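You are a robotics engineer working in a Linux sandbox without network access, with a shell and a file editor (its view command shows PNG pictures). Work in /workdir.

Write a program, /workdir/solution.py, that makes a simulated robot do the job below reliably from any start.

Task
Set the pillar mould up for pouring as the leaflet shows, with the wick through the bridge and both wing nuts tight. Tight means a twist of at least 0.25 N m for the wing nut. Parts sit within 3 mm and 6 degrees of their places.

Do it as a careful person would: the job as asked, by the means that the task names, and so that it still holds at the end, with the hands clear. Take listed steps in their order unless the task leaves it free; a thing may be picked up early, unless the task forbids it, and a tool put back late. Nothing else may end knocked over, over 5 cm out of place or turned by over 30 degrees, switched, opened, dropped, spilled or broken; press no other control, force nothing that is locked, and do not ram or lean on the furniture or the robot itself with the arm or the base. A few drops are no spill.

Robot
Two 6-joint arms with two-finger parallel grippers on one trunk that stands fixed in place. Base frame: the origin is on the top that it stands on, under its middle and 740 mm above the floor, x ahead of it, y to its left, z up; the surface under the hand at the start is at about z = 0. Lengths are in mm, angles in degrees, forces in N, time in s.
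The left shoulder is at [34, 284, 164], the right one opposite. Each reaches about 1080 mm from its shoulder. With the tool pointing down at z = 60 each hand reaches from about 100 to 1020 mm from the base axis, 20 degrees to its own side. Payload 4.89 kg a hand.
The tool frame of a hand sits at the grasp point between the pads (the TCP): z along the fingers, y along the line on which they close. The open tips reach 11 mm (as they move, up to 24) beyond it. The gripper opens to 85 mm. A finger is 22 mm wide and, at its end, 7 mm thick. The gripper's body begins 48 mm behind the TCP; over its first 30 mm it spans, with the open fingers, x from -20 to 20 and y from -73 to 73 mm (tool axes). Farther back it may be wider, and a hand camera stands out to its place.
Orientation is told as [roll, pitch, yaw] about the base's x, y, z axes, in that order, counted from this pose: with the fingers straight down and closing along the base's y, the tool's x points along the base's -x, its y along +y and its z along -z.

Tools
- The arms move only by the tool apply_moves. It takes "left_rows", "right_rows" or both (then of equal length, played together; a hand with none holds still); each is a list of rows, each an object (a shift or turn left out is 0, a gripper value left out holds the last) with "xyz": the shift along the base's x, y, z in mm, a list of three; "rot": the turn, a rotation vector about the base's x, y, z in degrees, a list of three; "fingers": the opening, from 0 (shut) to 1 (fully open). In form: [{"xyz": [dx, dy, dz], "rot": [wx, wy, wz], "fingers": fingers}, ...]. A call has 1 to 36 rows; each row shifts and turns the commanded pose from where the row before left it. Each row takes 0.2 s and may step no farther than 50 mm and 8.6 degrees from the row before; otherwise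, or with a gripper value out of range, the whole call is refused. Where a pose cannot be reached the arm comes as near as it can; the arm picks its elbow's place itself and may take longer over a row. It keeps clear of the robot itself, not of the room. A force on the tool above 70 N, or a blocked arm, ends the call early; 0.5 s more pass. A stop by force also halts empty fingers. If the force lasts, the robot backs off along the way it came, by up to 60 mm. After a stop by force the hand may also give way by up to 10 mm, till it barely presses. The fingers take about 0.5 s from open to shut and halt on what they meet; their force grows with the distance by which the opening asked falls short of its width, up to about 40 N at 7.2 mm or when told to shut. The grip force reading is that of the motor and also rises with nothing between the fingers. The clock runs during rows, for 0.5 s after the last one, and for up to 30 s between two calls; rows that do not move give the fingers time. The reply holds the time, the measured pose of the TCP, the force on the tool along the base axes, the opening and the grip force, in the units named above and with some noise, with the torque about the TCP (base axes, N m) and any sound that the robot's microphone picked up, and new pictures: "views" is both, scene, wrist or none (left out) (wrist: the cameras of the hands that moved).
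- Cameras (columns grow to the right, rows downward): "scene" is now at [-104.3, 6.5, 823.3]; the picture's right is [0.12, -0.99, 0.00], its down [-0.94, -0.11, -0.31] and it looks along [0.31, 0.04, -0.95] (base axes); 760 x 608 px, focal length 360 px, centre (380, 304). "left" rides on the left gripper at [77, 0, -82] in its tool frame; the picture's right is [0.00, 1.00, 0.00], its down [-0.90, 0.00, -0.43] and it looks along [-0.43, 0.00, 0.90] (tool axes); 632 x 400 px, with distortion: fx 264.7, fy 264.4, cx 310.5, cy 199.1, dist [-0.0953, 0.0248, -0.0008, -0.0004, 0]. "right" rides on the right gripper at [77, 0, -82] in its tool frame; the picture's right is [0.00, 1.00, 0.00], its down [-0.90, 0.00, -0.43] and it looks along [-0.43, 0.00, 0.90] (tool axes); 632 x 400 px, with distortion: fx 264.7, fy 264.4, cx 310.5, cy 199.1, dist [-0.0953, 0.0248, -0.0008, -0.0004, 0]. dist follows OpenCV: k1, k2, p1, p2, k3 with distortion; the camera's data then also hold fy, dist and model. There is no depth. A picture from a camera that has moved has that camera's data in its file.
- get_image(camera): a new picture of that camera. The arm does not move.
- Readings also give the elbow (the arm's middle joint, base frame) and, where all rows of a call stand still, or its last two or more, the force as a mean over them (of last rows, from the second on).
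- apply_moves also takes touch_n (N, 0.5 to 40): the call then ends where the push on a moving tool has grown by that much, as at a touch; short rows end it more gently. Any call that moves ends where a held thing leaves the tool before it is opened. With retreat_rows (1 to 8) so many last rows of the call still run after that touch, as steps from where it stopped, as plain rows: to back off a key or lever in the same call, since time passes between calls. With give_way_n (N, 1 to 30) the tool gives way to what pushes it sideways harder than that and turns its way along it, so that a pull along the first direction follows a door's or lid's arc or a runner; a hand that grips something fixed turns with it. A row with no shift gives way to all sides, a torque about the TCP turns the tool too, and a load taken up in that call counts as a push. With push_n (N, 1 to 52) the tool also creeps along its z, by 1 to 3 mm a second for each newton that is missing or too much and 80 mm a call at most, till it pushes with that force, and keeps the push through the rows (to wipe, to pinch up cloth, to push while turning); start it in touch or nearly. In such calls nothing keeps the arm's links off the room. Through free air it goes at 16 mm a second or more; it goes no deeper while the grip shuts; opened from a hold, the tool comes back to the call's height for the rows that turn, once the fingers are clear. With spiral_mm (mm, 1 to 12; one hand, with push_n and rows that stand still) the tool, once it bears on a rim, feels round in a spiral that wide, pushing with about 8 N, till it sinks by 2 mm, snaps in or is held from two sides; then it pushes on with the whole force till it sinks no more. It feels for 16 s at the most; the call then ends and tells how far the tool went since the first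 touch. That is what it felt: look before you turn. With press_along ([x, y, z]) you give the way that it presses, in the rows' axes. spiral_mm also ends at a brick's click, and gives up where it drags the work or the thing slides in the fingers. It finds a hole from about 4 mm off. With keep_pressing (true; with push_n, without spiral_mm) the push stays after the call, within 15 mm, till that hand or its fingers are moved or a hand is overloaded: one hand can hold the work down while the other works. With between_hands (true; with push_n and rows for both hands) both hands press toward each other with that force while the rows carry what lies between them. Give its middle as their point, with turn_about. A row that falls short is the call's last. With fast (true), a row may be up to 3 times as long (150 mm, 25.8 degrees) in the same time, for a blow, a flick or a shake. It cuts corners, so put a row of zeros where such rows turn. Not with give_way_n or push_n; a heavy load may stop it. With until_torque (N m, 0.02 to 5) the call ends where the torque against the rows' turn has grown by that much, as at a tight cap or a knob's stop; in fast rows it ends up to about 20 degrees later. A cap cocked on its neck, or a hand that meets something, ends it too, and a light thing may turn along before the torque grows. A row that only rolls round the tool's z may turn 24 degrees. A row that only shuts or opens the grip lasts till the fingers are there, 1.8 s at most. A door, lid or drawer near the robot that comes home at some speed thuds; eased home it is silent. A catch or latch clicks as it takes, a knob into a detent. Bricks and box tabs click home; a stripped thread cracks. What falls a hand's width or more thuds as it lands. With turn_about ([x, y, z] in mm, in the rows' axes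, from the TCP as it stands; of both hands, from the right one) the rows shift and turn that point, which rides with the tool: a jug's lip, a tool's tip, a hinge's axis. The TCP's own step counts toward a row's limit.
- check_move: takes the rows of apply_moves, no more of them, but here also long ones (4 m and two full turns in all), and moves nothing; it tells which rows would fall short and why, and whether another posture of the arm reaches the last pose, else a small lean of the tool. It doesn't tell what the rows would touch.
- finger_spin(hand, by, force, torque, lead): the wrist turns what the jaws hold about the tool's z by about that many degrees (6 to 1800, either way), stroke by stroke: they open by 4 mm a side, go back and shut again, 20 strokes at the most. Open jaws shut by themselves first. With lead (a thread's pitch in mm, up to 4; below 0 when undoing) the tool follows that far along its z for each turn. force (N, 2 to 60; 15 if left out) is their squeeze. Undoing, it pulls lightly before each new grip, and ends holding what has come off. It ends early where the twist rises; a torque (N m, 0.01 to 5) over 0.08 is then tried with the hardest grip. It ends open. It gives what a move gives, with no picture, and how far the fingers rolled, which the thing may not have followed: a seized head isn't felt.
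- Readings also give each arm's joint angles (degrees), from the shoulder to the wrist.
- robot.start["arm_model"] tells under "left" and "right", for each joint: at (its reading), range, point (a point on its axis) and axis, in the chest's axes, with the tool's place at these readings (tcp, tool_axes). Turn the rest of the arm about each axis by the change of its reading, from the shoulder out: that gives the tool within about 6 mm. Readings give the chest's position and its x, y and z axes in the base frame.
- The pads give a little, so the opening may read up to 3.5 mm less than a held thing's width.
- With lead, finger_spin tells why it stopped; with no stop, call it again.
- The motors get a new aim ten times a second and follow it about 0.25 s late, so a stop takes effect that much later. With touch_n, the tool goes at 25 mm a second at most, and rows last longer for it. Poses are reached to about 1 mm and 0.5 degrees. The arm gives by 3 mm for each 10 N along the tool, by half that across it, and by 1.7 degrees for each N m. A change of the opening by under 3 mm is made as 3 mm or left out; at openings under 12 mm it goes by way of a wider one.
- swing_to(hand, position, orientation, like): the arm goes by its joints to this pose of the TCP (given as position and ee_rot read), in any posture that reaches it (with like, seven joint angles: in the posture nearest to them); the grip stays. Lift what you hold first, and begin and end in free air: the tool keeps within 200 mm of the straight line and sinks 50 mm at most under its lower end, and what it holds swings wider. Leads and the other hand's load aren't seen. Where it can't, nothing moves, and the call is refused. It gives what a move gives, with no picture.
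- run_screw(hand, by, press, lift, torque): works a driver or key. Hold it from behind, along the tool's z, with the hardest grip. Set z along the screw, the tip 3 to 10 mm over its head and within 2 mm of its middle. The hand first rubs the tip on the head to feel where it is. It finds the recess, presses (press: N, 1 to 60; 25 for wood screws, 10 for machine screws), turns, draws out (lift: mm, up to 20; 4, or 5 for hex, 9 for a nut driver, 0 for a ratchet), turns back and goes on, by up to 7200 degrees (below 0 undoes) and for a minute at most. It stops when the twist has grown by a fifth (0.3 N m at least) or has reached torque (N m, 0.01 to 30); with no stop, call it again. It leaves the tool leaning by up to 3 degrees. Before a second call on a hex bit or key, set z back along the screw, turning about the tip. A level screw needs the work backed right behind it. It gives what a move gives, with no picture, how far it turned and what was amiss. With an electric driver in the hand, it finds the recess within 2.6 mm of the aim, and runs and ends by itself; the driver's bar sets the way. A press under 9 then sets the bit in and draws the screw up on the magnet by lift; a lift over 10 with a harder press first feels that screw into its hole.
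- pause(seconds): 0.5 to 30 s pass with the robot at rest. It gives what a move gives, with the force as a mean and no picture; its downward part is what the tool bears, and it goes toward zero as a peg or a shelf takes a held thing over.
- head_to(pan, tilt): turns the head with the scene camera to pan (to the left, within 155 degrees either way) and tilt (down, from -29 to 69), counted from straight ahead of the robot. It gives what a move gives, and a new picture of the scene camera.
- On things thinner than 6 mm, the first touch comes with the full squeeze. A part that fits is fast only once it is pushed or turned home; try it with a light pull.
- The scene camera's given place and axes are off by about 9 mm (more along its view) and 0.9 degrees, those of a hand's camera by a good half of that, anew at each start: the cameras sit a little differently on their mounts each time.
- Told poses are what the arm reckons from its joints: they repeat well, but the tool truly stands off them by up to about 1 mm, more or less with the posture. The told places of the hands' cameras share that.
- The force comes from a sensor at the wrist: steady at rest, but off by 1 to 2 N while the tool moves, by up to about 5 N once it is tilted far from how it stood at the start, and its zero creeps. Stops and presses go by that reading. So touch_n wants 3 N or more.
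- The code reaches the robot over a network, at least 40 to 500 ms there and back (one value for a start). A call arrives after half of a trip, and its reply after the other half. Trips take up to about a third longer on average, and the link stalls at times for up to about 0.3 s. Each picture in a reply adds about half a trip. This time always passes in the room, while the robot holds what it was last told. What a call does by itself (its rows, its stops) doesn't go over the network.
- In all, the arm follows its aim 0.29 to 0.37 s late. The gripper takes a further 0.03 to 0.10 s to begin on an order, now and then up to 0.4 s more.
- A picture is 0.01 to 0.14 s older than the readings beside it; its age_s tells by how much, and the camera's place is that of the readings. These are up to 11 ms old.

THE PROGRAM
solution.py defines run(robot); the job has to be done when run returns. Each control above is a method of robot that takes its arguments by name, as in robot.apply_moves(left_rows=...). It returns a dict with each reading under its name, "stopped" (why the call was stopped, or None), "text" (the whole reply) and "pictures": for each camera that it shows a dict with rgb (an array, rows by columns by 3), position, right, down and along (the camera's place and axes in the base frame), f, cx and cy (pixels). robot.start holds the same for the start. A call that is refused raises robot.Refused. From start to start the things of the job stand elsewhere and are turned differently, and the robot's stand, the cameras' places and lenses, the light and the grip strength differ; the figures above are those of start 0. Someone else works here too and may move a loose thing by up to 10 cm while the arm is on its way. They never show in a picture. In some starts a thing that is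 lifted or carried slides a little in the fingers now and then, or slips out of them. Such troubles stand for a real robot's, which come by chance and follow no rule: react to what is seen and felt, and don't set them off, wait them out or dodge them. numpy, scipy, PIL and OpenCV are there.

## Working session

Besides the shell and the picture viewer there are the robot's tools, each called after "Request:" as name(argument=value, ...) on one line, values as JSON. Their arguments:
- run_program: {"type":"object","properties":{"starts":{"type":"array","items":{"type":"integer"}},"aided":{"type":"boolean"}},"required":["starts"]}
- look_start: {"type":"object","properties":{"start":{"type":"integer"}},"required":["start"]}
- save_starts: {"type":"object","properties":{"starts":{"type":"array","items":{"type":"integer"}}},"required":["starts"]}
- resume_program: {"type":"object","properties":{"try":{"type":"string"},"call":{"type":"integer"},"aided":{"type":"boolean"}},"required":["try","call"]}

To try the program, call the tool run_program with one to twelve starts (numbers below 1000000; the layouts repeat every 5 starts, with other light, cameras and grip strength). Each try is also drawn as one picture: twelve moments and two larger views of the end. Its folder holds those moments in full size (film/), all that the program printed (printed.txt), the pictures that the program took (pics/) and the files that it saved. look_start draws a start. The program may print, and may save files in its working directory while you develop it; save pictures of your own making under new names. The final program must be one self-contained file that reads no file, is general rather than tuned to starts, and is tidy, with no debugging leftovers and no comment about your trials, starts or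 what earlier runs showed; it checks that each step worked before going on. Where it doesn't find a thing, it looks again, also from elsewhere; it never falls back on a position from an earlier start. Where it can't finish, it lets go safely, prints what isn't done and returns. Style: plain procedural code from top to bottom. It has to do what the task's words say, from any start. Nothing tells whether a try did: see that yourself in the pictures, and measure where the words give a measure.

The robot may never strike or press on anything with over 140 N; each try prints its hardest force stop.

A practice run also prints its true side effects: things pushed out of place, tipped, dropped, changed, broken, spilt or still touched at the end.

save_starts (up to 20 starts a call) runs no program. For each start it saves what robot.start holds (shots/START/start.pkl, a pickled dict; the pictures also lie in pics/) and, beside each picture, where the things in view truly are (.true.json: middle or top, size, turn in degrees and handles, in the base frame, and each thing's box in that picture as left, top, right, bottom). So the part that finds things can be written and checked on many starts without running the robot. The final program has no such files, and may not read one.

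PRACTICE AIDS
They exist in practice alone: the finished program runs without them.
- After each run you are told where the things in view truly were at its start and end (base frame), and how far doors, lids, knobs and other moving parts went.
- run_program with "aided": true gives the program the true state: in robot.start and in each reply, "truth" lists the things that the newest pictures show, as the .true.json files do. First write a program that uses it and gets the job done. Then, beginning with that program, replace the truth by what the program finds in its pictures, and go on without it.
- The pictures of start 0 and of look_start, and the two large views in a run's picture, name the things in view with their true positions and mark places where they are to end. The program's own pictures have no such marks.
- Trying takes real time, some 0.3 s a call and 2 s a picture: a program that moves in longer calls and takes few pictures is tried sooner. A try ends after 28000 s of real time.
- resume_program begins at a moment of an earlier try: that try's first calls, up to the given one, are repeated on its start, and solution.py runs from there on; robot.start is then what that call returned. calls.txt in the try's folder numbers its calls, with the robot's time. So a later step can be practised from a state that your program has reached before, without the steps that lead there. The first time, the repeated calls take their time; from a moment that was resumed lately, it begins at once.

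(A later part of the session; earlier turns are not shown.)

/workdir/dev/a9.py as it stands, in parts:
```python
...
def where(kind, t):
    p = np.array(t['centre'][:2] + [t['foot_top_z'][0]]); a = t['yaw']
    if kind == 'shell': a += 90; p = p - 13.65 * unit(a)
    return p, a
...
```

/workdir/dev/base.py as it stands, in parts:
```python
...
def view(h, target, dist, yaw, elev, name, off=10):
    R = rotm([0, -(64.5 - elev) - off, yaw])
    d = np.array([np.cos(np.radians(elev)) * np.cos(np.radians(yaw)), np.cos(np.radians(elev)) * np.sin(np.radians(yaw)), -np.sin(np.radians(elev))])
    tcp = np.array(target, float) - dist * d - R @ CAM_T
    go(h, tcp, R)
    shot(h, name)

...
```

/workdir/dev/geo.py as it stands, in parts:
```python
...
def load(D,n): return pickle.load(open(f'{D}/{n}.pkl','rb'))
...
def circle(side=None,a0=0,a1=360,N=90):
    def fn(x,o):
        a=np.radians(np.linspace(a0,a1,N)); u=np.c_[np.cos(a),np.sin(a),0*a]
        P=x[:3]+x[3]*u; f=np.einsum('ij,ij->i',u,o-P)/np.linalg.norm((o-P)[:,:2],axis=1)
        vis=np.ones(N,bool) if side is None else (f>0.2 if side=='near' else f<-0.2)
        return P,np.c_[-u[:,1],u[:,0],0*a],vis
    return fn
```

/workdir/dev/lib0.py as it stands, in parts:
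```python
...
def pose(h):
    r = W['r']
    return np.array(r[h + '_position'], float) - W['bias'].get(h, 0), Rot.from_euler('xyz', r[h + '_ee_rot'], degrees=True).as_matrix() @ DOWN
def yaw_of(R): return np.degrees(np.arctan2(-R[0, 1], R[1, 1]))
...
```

View /workdir/tmp/m1.png

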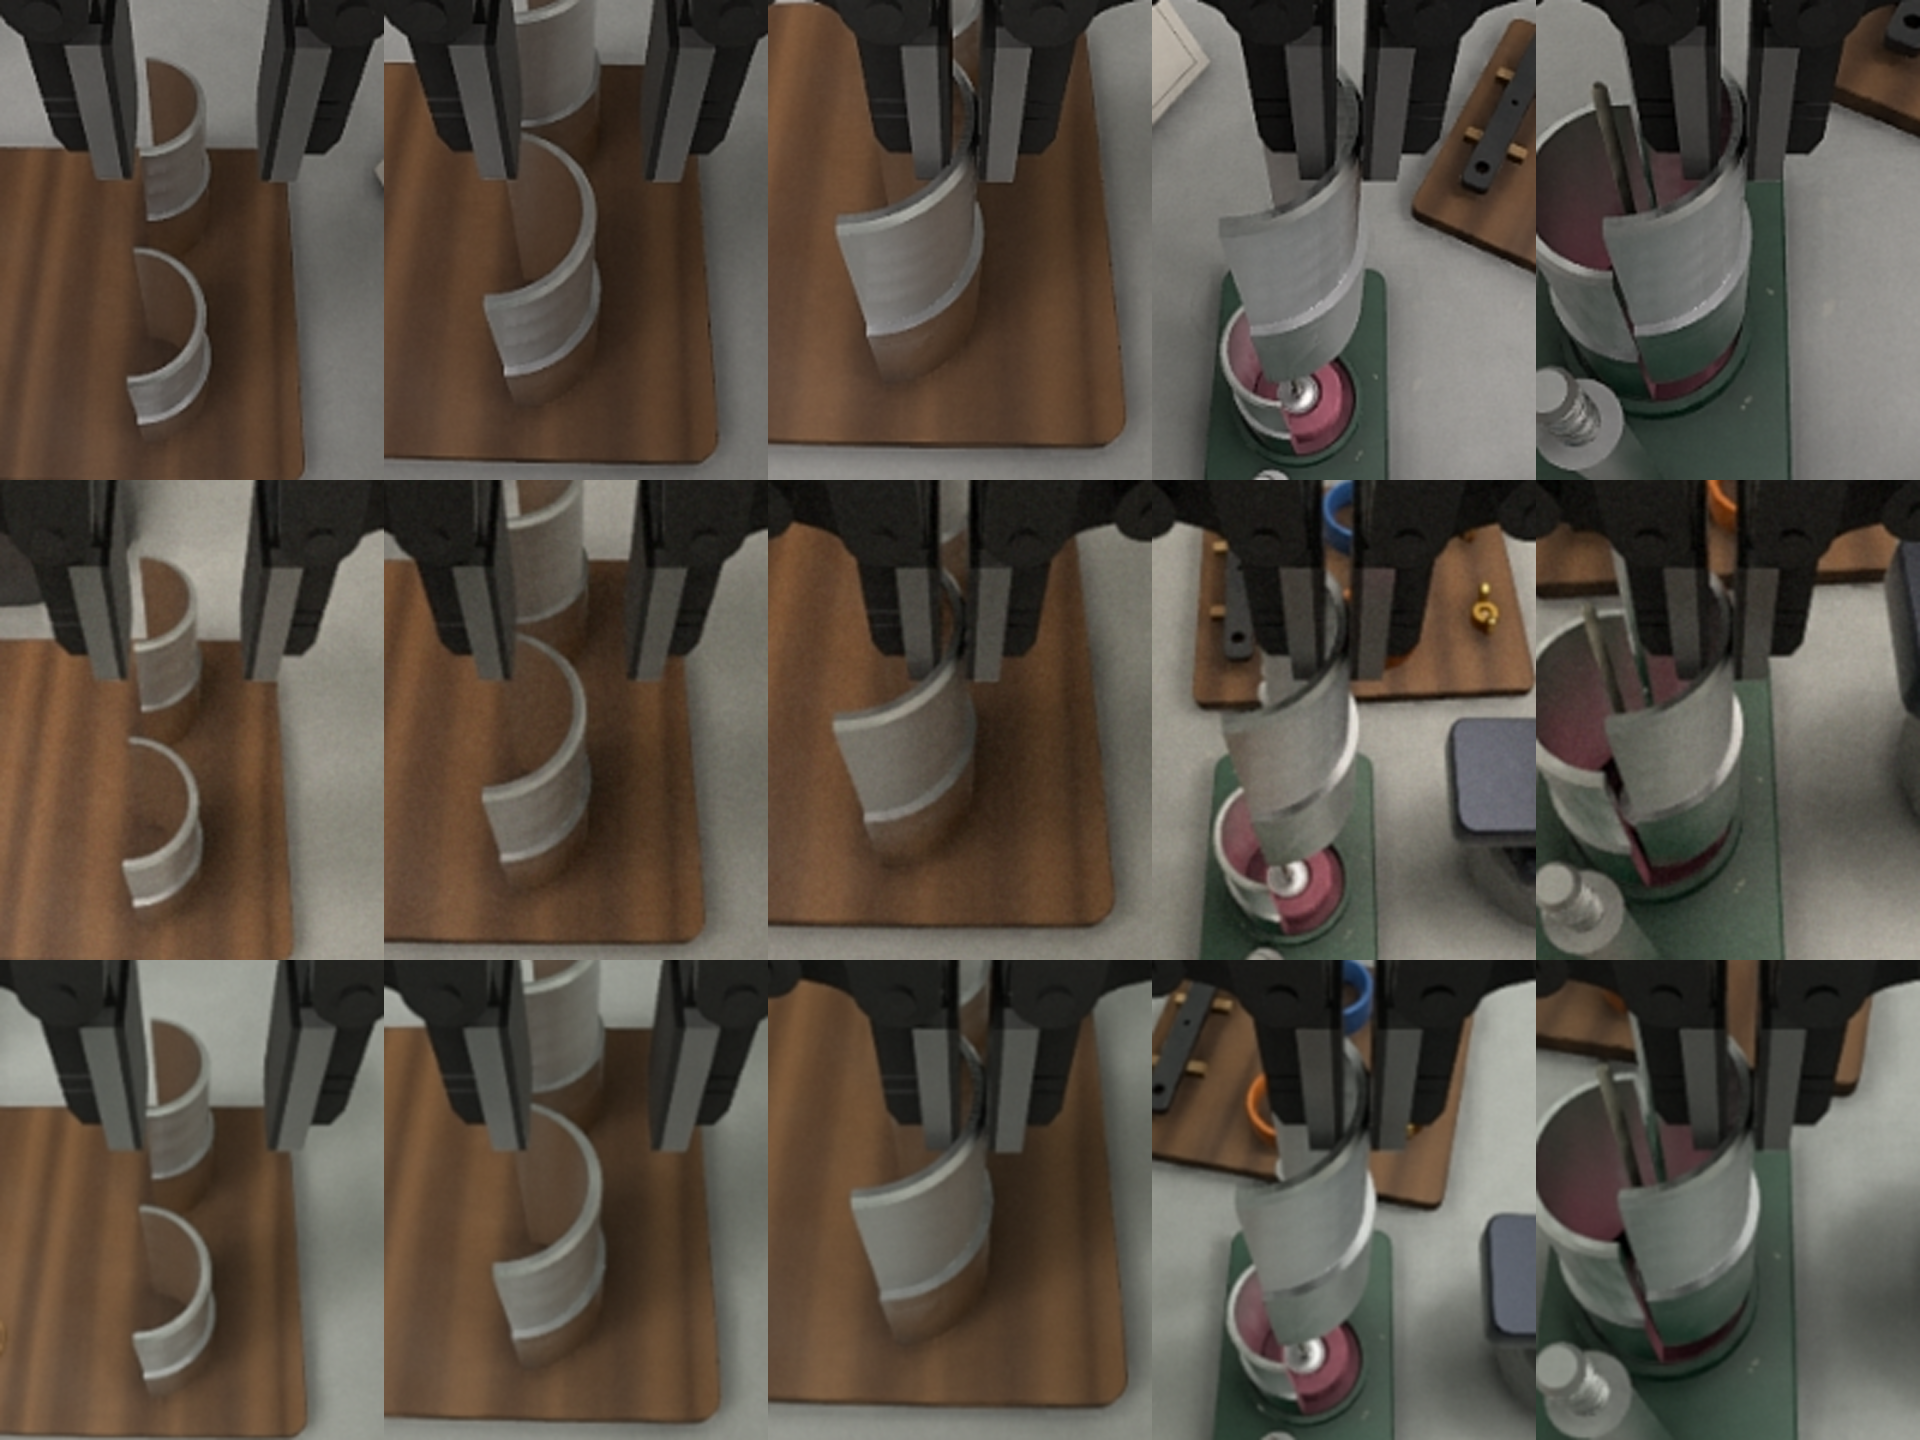

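View /workdir/tmp/m.png

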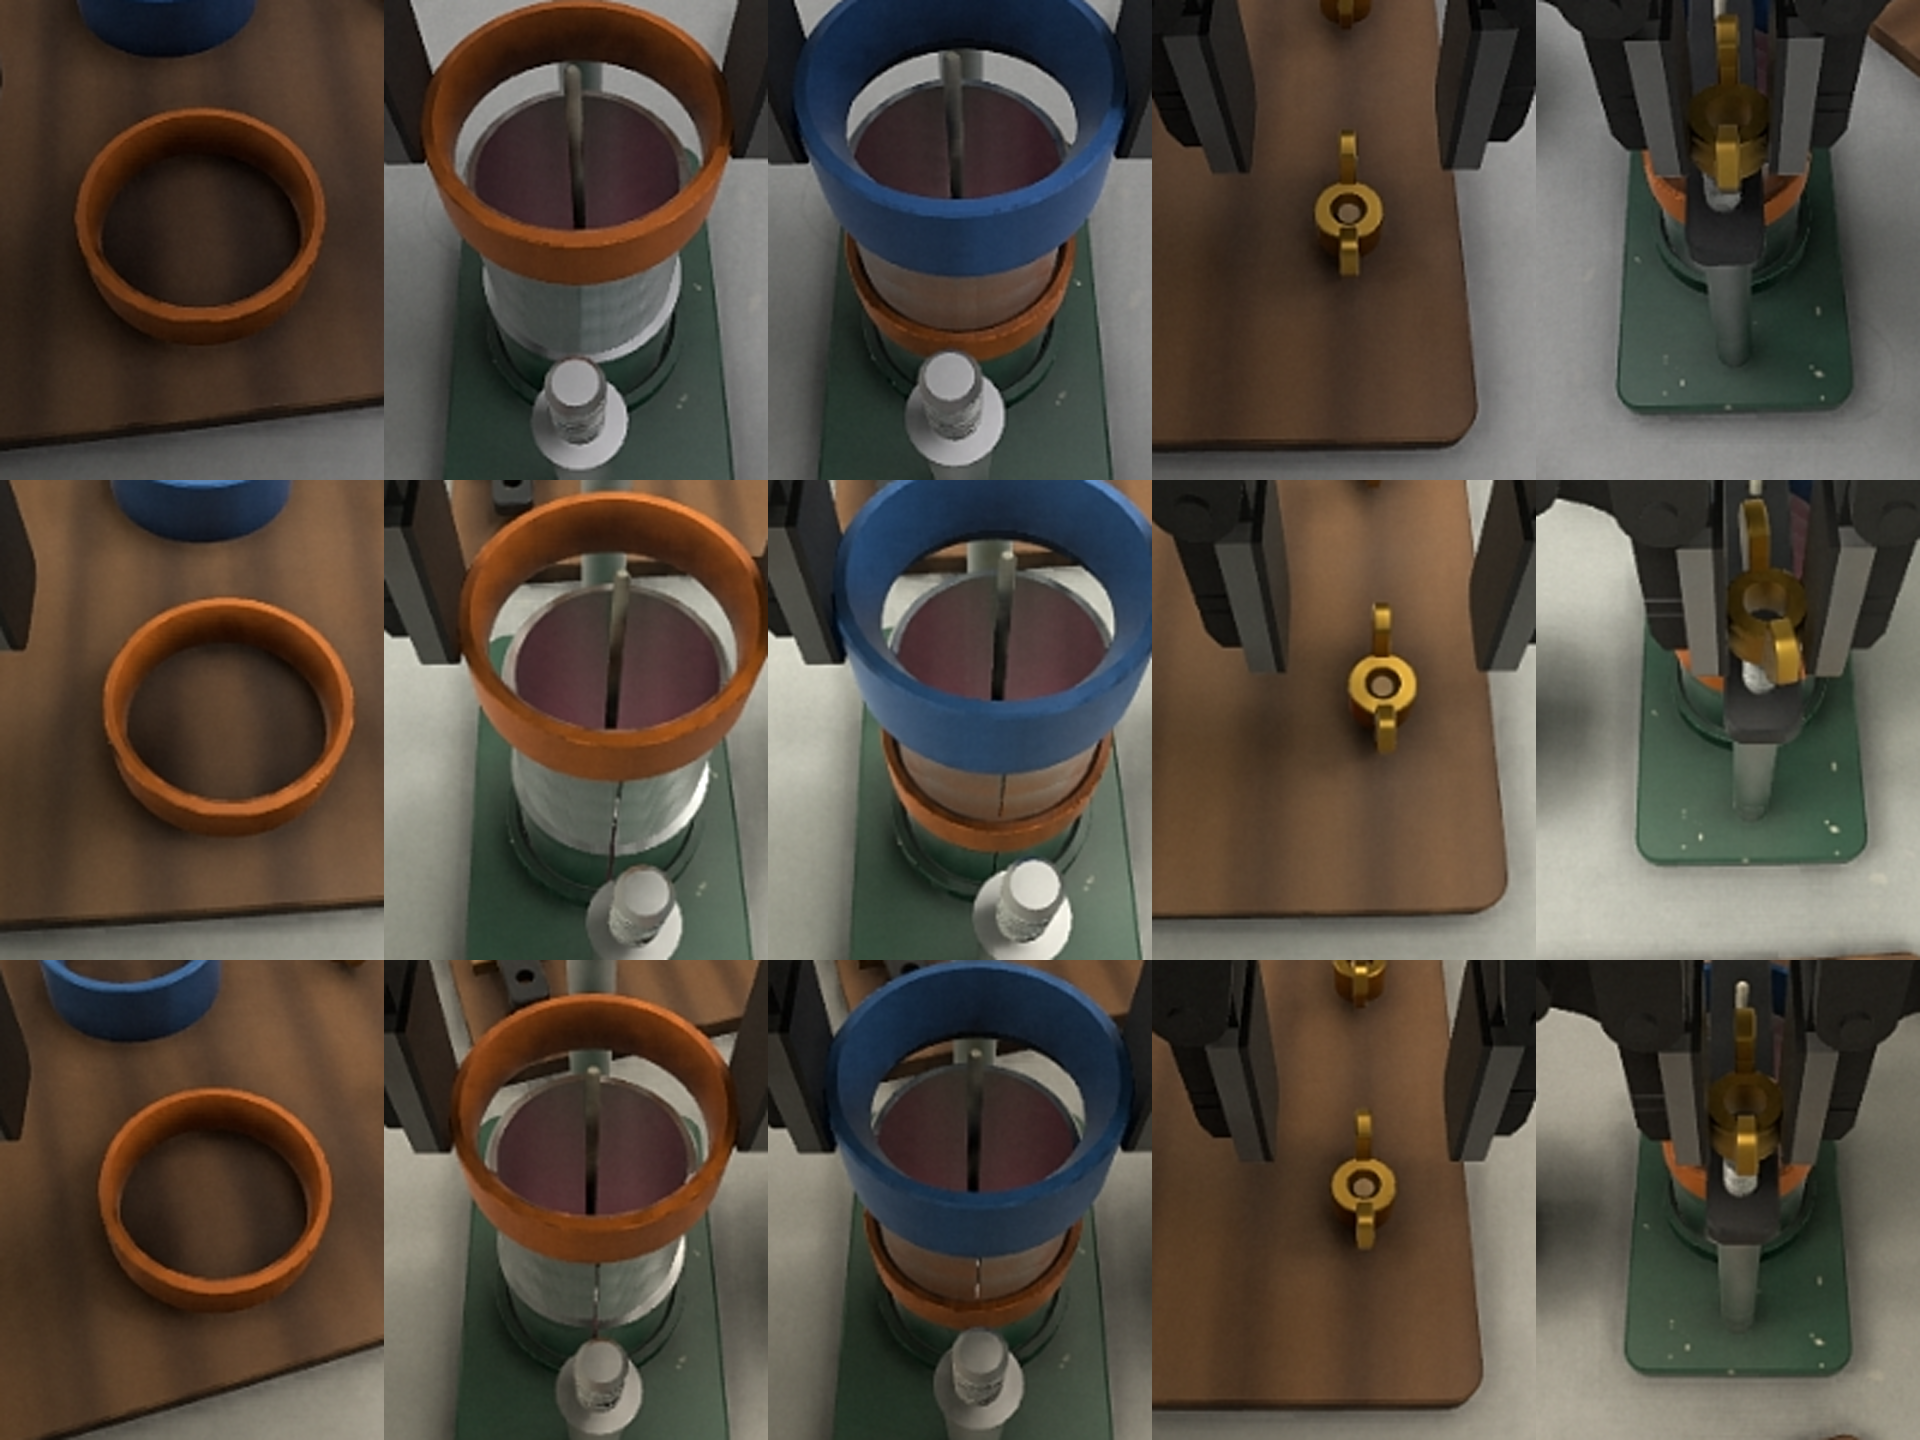

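```bash
cd /workdir; cat > dev/v1.py <<'EOF'
import numpy as np, cv2
from scipy.optimize import least_squares
from scipy.spatial.transform import Rotation

W = {'eye': {'left': np.eye(4), 'right': np.eye(4)}}
TOP, FOOT, RIM, FLANK = 0, 1, 2, 3

def frame(p=(0, 0, 0), rv=(0, 0, 0)):
    M = np.eye(4)
    M[:3, :3] = Rotation.from_rotvec(rv, degrees=True).as_matrix()
    M[:3, 3] = p
    return M
def spot(x, y, z, yaw=0.0): return frame((x, y, z), (0, 0, yaw))
def inv(M): return np.linalg.inv(M)
def carry(M, P): return P @ M[:3, :3].T + M[:3, 3]
def heading(M): return np.degrees(np.arctan2(M[1, 0], M[0, 0]))
def wrap(a, span=360): return (a + span / 2) % span - span / 2

def arc(r, z, wall, mode, at=(0, 0), span=(0, 360), n=48):
    a = np.radians(span[0] + (np.arange(n) + 0.5) / n * (span[1] - span[0]))
    c, s, o = np.cos(a), np.sin(a), np.zeros(n)
    return np.c_[at[0] + r * c, at[1] + r * s, o + z, -s, c, o, wall * c, wall * s, o, o + mode]
def straight(p, q, normal, mode, n):
    p, d = np.array(p, float), np.subtract(q, p)
    return np.array([[*(p + d * (i + 0.5) / n), *(d / np.linalg.norm(d)), *normal, mode] for i in range(n)])
def oblong(a, b, z, mode, corner, n):
    return np.vstack([straight((corner - a, s * b, z), (a - corner, s * b, z), (0, s, 0), mode, n) for s in (1, -1)]
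                     + [straight((s * a, corner - b, z), (s * a, b - corner, z), (s, 0, 0), mode, max(4, n * b // a)) for s in (1, -1)])
def drum(r, z0, z1, at=(0, 0)):
    return np.vstack([arc(r, z, 1, TOP, at, n=16)[:, :3] for z in (z0, z1)])
def brick(xs, ys, zs):
    return np.array([(x, y, z) for x in xs for y in ys for z in zs], float)
def tip_reach(opening):
    return np.interp(opening, [0, 17, 43, 58, 85], [23.7, 24.1, 21.9, 19.0, 10.8])

def make_view(pic, hand, tool, opening):
    K = np.array([[pic['f'], 0, pic['cx']], [0, pic['fy'], pic['cy']], [0, 0, 1]])
    rgb = cv2.undistort(np.asarray(pic['rgb'], np.float32), K, np.array(pic['dist'], float))
    told = np.eye(4)
    told[:3, :3] = Rotation.from_matrix(np.array([pic['right'], pic['down'], pic['along']]).T).as_matrix()
    told[:3, 3] = pic['position']
    return {'rgb': cv2.GaussianBlur(rgb, (0, 0), 0.6), 'K': K, 'told': told, 'hand': hand, 'tool': tool, 'opening': opening}
def camera(view): return view['told'] @ W['eye'][view['hand']]
def project(view, P, cam=None):
    q = carry(inv(camera(view) if cam is None else cam), P)
    return q[..., :2] / np.maximum(q[..., 2:], 1) * view['K'].diagonal()[:2] + view['K'][:2, 2]
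def sample(img, uv):
    uv = uv.astype(np.float32)
    return cv2.remap(img, uv[..., 0], uv[..., 1], cv2.INTER_LINEAR)
def finger_blocks(opening):
    y, t = opening / 2, tip_reach(opening)
    out = []
    for s in (1, -1):
        out.append(brick((-11, 11), (s * y, s * (y + 8)), (t, t - 38)))
        out.append(np.vstack([brick((-9, 9), (s * (y + 7), s * (y + 14)), [t - 4]), brick((-15, 15), (s * y, s * (y + 20)), [t - 38])]))
        out.append(np.vstack([brick((-20, 20), (s * (y - 2), s * (y + 32)), [t - 38]), brick((-20, 20), (s * 2, s * 76), [-70])]))
    return out + [brick((-20, 38), (-45, 45), (-58, -80))]
def skyline(view, blocks):
    h, w = view['rgb'].shape[:2]
    top = np.full((h, w), 1e4, np.float32)
    top[3:-3, 3:-3] = -1e4
    for B in blocks + [carry(view['tool'], B) for B in finger_blocks(view['opening'])]:
        hull = cv2.convexHull(np.clip(project(view, B), -3000, 3000).round().astype(np.int32))
        patch = cv2.polylines(cv2.fillConvexPoly(np.zeros((h, w), np.uint8), hull, 1), [hull], True, 1, 3)
        top[patch > 0] = np.maximum(top[patch > 0], B[:, 2].max())
    return top
def lookup(img, uv):
    i = (uv + 0.5).astype(np.int32)
    return img[np.clip(i[..., 1], 0, img.shape[0] - 1), np.clip(i[..., 0], 0, img.shape[1] - 1)]
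def facing(E, toward):
    f = np.sum(E[:, 6:9] * toward, axis=-1) / np.linalg.norm(toward, axis=-1)
    g = np.sum(E[:, 6:9] * toward, axis=-1) / np.linalg.norm(toward[..., :2], axis=-1)
    mode = E[:, 9]
    return (mode == RIM) | (mode == TOP) & (f < 0) | (mode == FOOT) & (f > 0.03) | (mode == FLANK) & (abs(g) < 0.26)
def find_edges(view, uv, normal, reach):
    s = np.arange(-reach - 1.5, reach + 1.6, 0.25)
    profile = sample(view['rgb'], uv[:, None] + s[:, None] * normal[:, None])
    g = cv2.GaussianBlur(np.linalg.norm(profile[:, 6:] - profile[:, :-6], axis=2), (9, 1), 1.5)
    s, mid = s[4:-4], g[:, 1:-1]
    peaks = np.where((mid >= g[:, :-2]) & (mid > g[:, 2:]), mid, 0)
    i, k = np.argmax(np.sqrt(peaks) * np.exp(-0.5 * (s / reach) ** 2), axis=1), np.arange(len(g))
    bend = np.minimum(g[k, i] - 2 * g[k, i + 1] + g[k, i + 2], -1e-6)
    return s[i] + 0.25 * np.clip(0.5 * (g[k, i] - g[k, i + 2]) / bend, -1, 1), peaks[k, i]
def fit(E, blocks, M0, views, spread, pivot=None, others=(), reaches=(5, 3, 2, 1.5), eye_spread=None, dbg=None):
    pivot = frame(M0[:3, 3]) if pivot is None else pivot
    hand = views[0]['hand']; eye0 = W['eye'][hand]
    scale = np.r_[spread, np.zeros(6) if eye_spread is None else eye_spread]
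    free = np.flatnonzero(scale)
    def unpack(x):
        d = np.zeros(12); d[free] = x * scale[free]
        return pivot @ frame(d[:3], d[3:6]) @ inv(pivot) @ M0, eye0 @ frame(d[6:9], d[9:])
    def misses(x):
        M, eye = unpack(x)
        return np.concatenate([np.sum((project(v, carry(M, P), v['told'] @ eye) - uv) * n, axis=1) for v, P, uv, n in marks])
    def cost(x):
        r = misses(x) / soft
        return np.r_[np.sign(r) * np.sqrt(np.log1p(r * r)), x]
    x = np.zeros(len(free))
    for reach in reaches:
        M, W['eye'][hand] = unpack(x)
        marks, total, soft, ids = [], 0, 0.25 * reach, []
        for v in views:
            P = carry(M, E[:, :3]); uv = project(v, P)
            seen = facing(E, carry(inv(M), camera(v)[:3, 3]) - E[:, :3])
            seen &= lookup(skyline(v, [carry(M, B) for B in blocks] + list(others)), uv) < P[:, 2] + 2
            if not seen.any(): continue
            t = project(v, carry(M, E[seen, :3] + 0.2 * E[seen, 3:6])) - uv[seen]
            n = t[:, ::-1] * [1, -1] / np.maximum(np.linalg.norm(t, axis=1, keepdims=True), 1e-6)
            off, strength = find_edges(v, uv[seen], n, reach)
            good = strength > 6
            marks.append((v, E[seen, :3][good], (uv[seen] + off[:, None] * n)[good], n[good]))
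            ids.append(np.flatnonzero(seen)[good])
            total += seen.sum()
        if sum(len(m[1]) for m in marks) < 8:
            W['eye'][hand] = eye0
            return M0, 0.0
        if len(free): x = least_squares(cost, x, max_nfev=20).x
    M, W['eye'][hand] = unpack(x)
    r = misses(x)
    if dbg is not None: dbg.update(marks=marks, r=r, ids=ids, total=total)
    return M, np.sum(abs(r) < 0.7) / total
EOF
cat > dev/data.py <<'EOF'
import glob,pickle,numpy as np,cv2,os
from v1 import *
np.set_printoptions(precision=2,suppress=True,linewidth=200)
FULL = {'stand': 'mould stand', 'seal': 'pink mould seal', 'wick': 'long wick', 'shell': 'mould shell', 'band': 'orange clamp', 'collar': 'blue pouring', 'bridge': 'wick bridge', 'nut': 'wing nut'}
def loadv(f):
    d=pickle.load(open(f,'rb')); T=np.eye(4); T[:3,3],T[:3,:3]=d['pose']
    v=make_view(d['pic'],d['h'],T,d['w']); v['truth']=d['truth']; v['name']=f; return v
def views(run,tag,hand=None):
    vs=[loadv(f) for f in sorted(glob.glob(f'{run}/*_{tag}.pkl'))]
    return [v for v in vs if hand is None or v['hand']==hand]
def true(v,kind,near=None):
    out=[]
    for t in v['truth']:
        if FULL[kind] in t['name']:
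            a=t['yaw']; p=np.array(t['centre'][:2]+[t['foot_top_z'][0]])
            if kind=='shell': a+=90; p=p-13.65*np.array([np.cos(np.radians(a)),np.sin(np.radians(a)),0])
            out.append(spot(*p,a))
    near=v['tool'][:3,3] if near is None else near
    return sorted(out,key=lambda M:np.linalg.norm(M[:2,3]-near[:2]))
def p6(M): return np.r_[M[:3,3],Rotation.from_matrix(M[:3,:3]).as_rotvec(degrees=True)]
def draw(v,E,M,blocks=(),others=(),s=4,half=70,centre=None):
    P=carry(M,E[:,:3]); uv=project(v,P); seen=facing(E,carry(inv(M),camera(v)[:3,3])-E[:,:3])
    vis=lookup(skyline(v,[carry(M,B) for B in blocks]+list(others)),uv)<P[:,2]+2
    c=(uv.min(0)+uv.max(0))/2 if centre is None else centre
    A=np.array([[-s,0,(c[0]+half)*s],[0,-s,(c[1]+half)*s]])
    im=cv2.warpAffine(v['rgb'][:,:,::-1].clip(0,255).astype(np.uint8),A,(int(2*half*s),int(2*half*s)),flags=cv2.INTER_CUBIC)
    for q,a,b in zip(uv,seen,vis):
        if a: cv2.circle(im,tuple(((A[:,:2]@q+A[:,2])*16).astype(int)),16,(0,255,0) if b else (0,0,255),-1,cv2.LINE_AA,4)
    return im
def sheet(ims,cols,out='/workdir/tmp/m.png'):
    ims=list(ims)
    while len(ims)%cols: ims.append(ims[0]*0)
    cv2.imwrite(out,np.vstack([np.hstack(ims[i:i+cols]) for i in range(0,len(ims),cols)]))
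EOF
cat > dev/t2.py <<'EOF'
from data import *
import time
curves=[oblong(78,46,12,TOP,10,30),arc(29.4,24.5,-1,RIM)]+[arc(7.5,121,1,RIM,(x,0),n=24) for x in (56,-56)]+[arc(3,142,1,RIM,(x,0),n=12) for x in (56,-56)]
E=np.vstack(curves); cid=np.concatenate([[i]*len(c) for i,c in enumerate(curves)])
B=[drum(r,z0,z1,(x,0)) for x in (56,-56) for r,z0,z1 in ((7.5,12,121),(4,121,142))]
eyes={}; ims=[]
for s in (1,2,3,4):
    run=f'/workdir/runs/019_start{s}'
    for h in ('right','left'):
        vs=views(run,'cal',h); M0=true(vs[0],'stand')[0]; BB=B+([drum(27.5,20,107)] if h=='left' else [])
        for name,use,sz in (('all',vs,3),('flat',vs[:3]+vs[4:],0)):
            W['eye'][h]=np.eye(4); t0=time.time(); d={}
            M,q=fit(curves[0],BB,M0,use,[10,10,0,0,0,5],reaches=(14,8,4),eye_spread=[5,5,8,1,1,1])
            M,q=fit(E,BB,M,use,[10,10,sz,0,0,5],reaches=(4,3,2,1.5),eye_spread=[5,5,8,1,1,1],dbg=d)
            ids=cid[np.concatenate(d['ids'])]
            print(s,h,name,'eye',p6(W['eye'][h]),'M-true',p6(M)-p6(M0),'q %.2f'%q,'med',np.array([np.median(abs(d['r'][ids==i])) for i in range(6)]),'%.1fs'%(time.time()-t0))
        eyes[s,h]=W['eye'][h]
        if s==2: ims+=[draw(v,E,M,BB,s=2,half=118) for v in vs[:4]]
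pickle.dump(eyes,open('eyes.pkl','wb')); sheet(ims,4)
EOF
cd dev; python t2.py
```

```text
1 right all eye [-0.28 -0.26  2.35 -0.08  0.11 -0.83] M-true [ 0.74 -0.65  0.71  0.    0.   -0.1 ] q 0.95 med [0.18 0.09 0.25 0.16 0.31 0.24] 0.8s
1 right flat eye [-0.25 -0.59  2.96 -0.09  0.09 -0.76] M-true [ 0.73 -0.63  0.    0.    0.   -0.17] q 0.95 med [0.19 0.08 0.27 0.14 0.3  0.19] 0.8s
1 left all eye [-2.18 -2.1   2.24 -0.55  1.08  0.88] M-true [-0.07  0.71  1.42  0.    0.   -0.32] q 0.88 med [0.18 0.19 0.2  0.27 0.26 0.32] 1.0s
1 left flat eye [-2.07 -2.73  3.48 -0.55  1.02  0.98] M-true [-0.07  0.72  0.    0.    0.   -0.43] q 0.88 med [0.17 0.21 0.19 0.25 0.28 0.25] 0.6s
2 right all eye [-0.31  1.48 -9.39 -0.44 -0.68 -0.06] M-true [ 0.94 -0.11  0.9   0.    0.    0.36] q 0.95 med [0.17 0.12 0.19 0.23 0.28 0.42] 0.5s
2 right flat eye [-0.31  1.08 -8.59 -0.45 -0.69 -0.03] M-true [ 0.94 -0.1   0.    0.    0.    0.34] q 0.95 med [0.16 0.11 0.2  0.23 0.27 0.4 ] 0.7s
2 left all eye [ 5.65  2.47  3.06 -0.06  0.5   0.65] M-true [-1.13 -0.15  0.5   0.    0.    0.3 ] q 0.91 med [0.18 0.24 0.16 0.19 0.18 0.29] 0.8s
2 left flat eye [ 5.69  2.25  3.41 -0.06  0.47  0.7 ] M-true [-1.15 -0.12  0.    0.    0.    0.26] q 0.91 med [0.19 0.27 0.19 0.15 0.21 0.26] 0.6s
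3 right all eye [ 1.05  1.89 -1.54  0.4   0.57 -0.43] M-true [ 0.55  0.75 -0.08  0.    0.   -0.48] q 0.94 med [0.2  0.13 0.21 0.28 0.39 0.52] 0.7s
3 right flat eye [ 0.91  1.87 -1.66  0.39  0.65 -0.57] M-true [ 0.53  0.71  0.    0.    0.   -0.32] q 0.94 med [0.2  0.1  0.18 0.23 0.34 0.42] 0.7s
3 left all eye [-0.94 -1.35 -8.07  0.16  0.37 -0.29] M-true [ 1.14  0.08  1.84  0.    0.   -0.39] q 0.91 med [0.19 0.23 0.19 0.16 0.2  0.34] 0.7s
3 left flat eye [-1.02 -2.2  -6.43  0.14  0.4  -0.31] M-true [ 1.13  0.08  0.    0.    0.   -0.36] q 0.91 med [0.18 0.2  0.21 0.16 0.2  0.27] 0.7s
4 right all eye [-0.82 -3.7  -1.63 -0.13 -0.4   0.08] M-true [ 0.29  0.77  0.62 -0.   -0.   -0.28] q 0.94 med [0.19 0.11 0.15 0.32 0.2  0.44] 0.6s
4 right flat eye [-0.84 -4.02 -1.14 -0.15 -0.4   0.1 ] M-true [ 0.29  0.77  0.   -0.   -0.   -0.29] q 0.94 med [0.17 0.11 0.17 0.35 0.24 0.46] 0.5s
4 left all eye [ 2.3   3.22 -7.13 -0.08  0.36  0.19] M-true [-0.55 -0.47  0.7  -0.   -0.   -0.29] q 0.93 med [0.16 0.25 0.14 0.23 0.22 0.3 ] 0.7s
4 left flat eye [ 2.31  2.88 -6.54 -0.09  0.34  0.24] M-true [-0.55 -0.46  0.   -0.   -0.   -0.34] q 0.94 med [0.17 0.25 0.14 0.21 0.18 0.29] 0.5s
```

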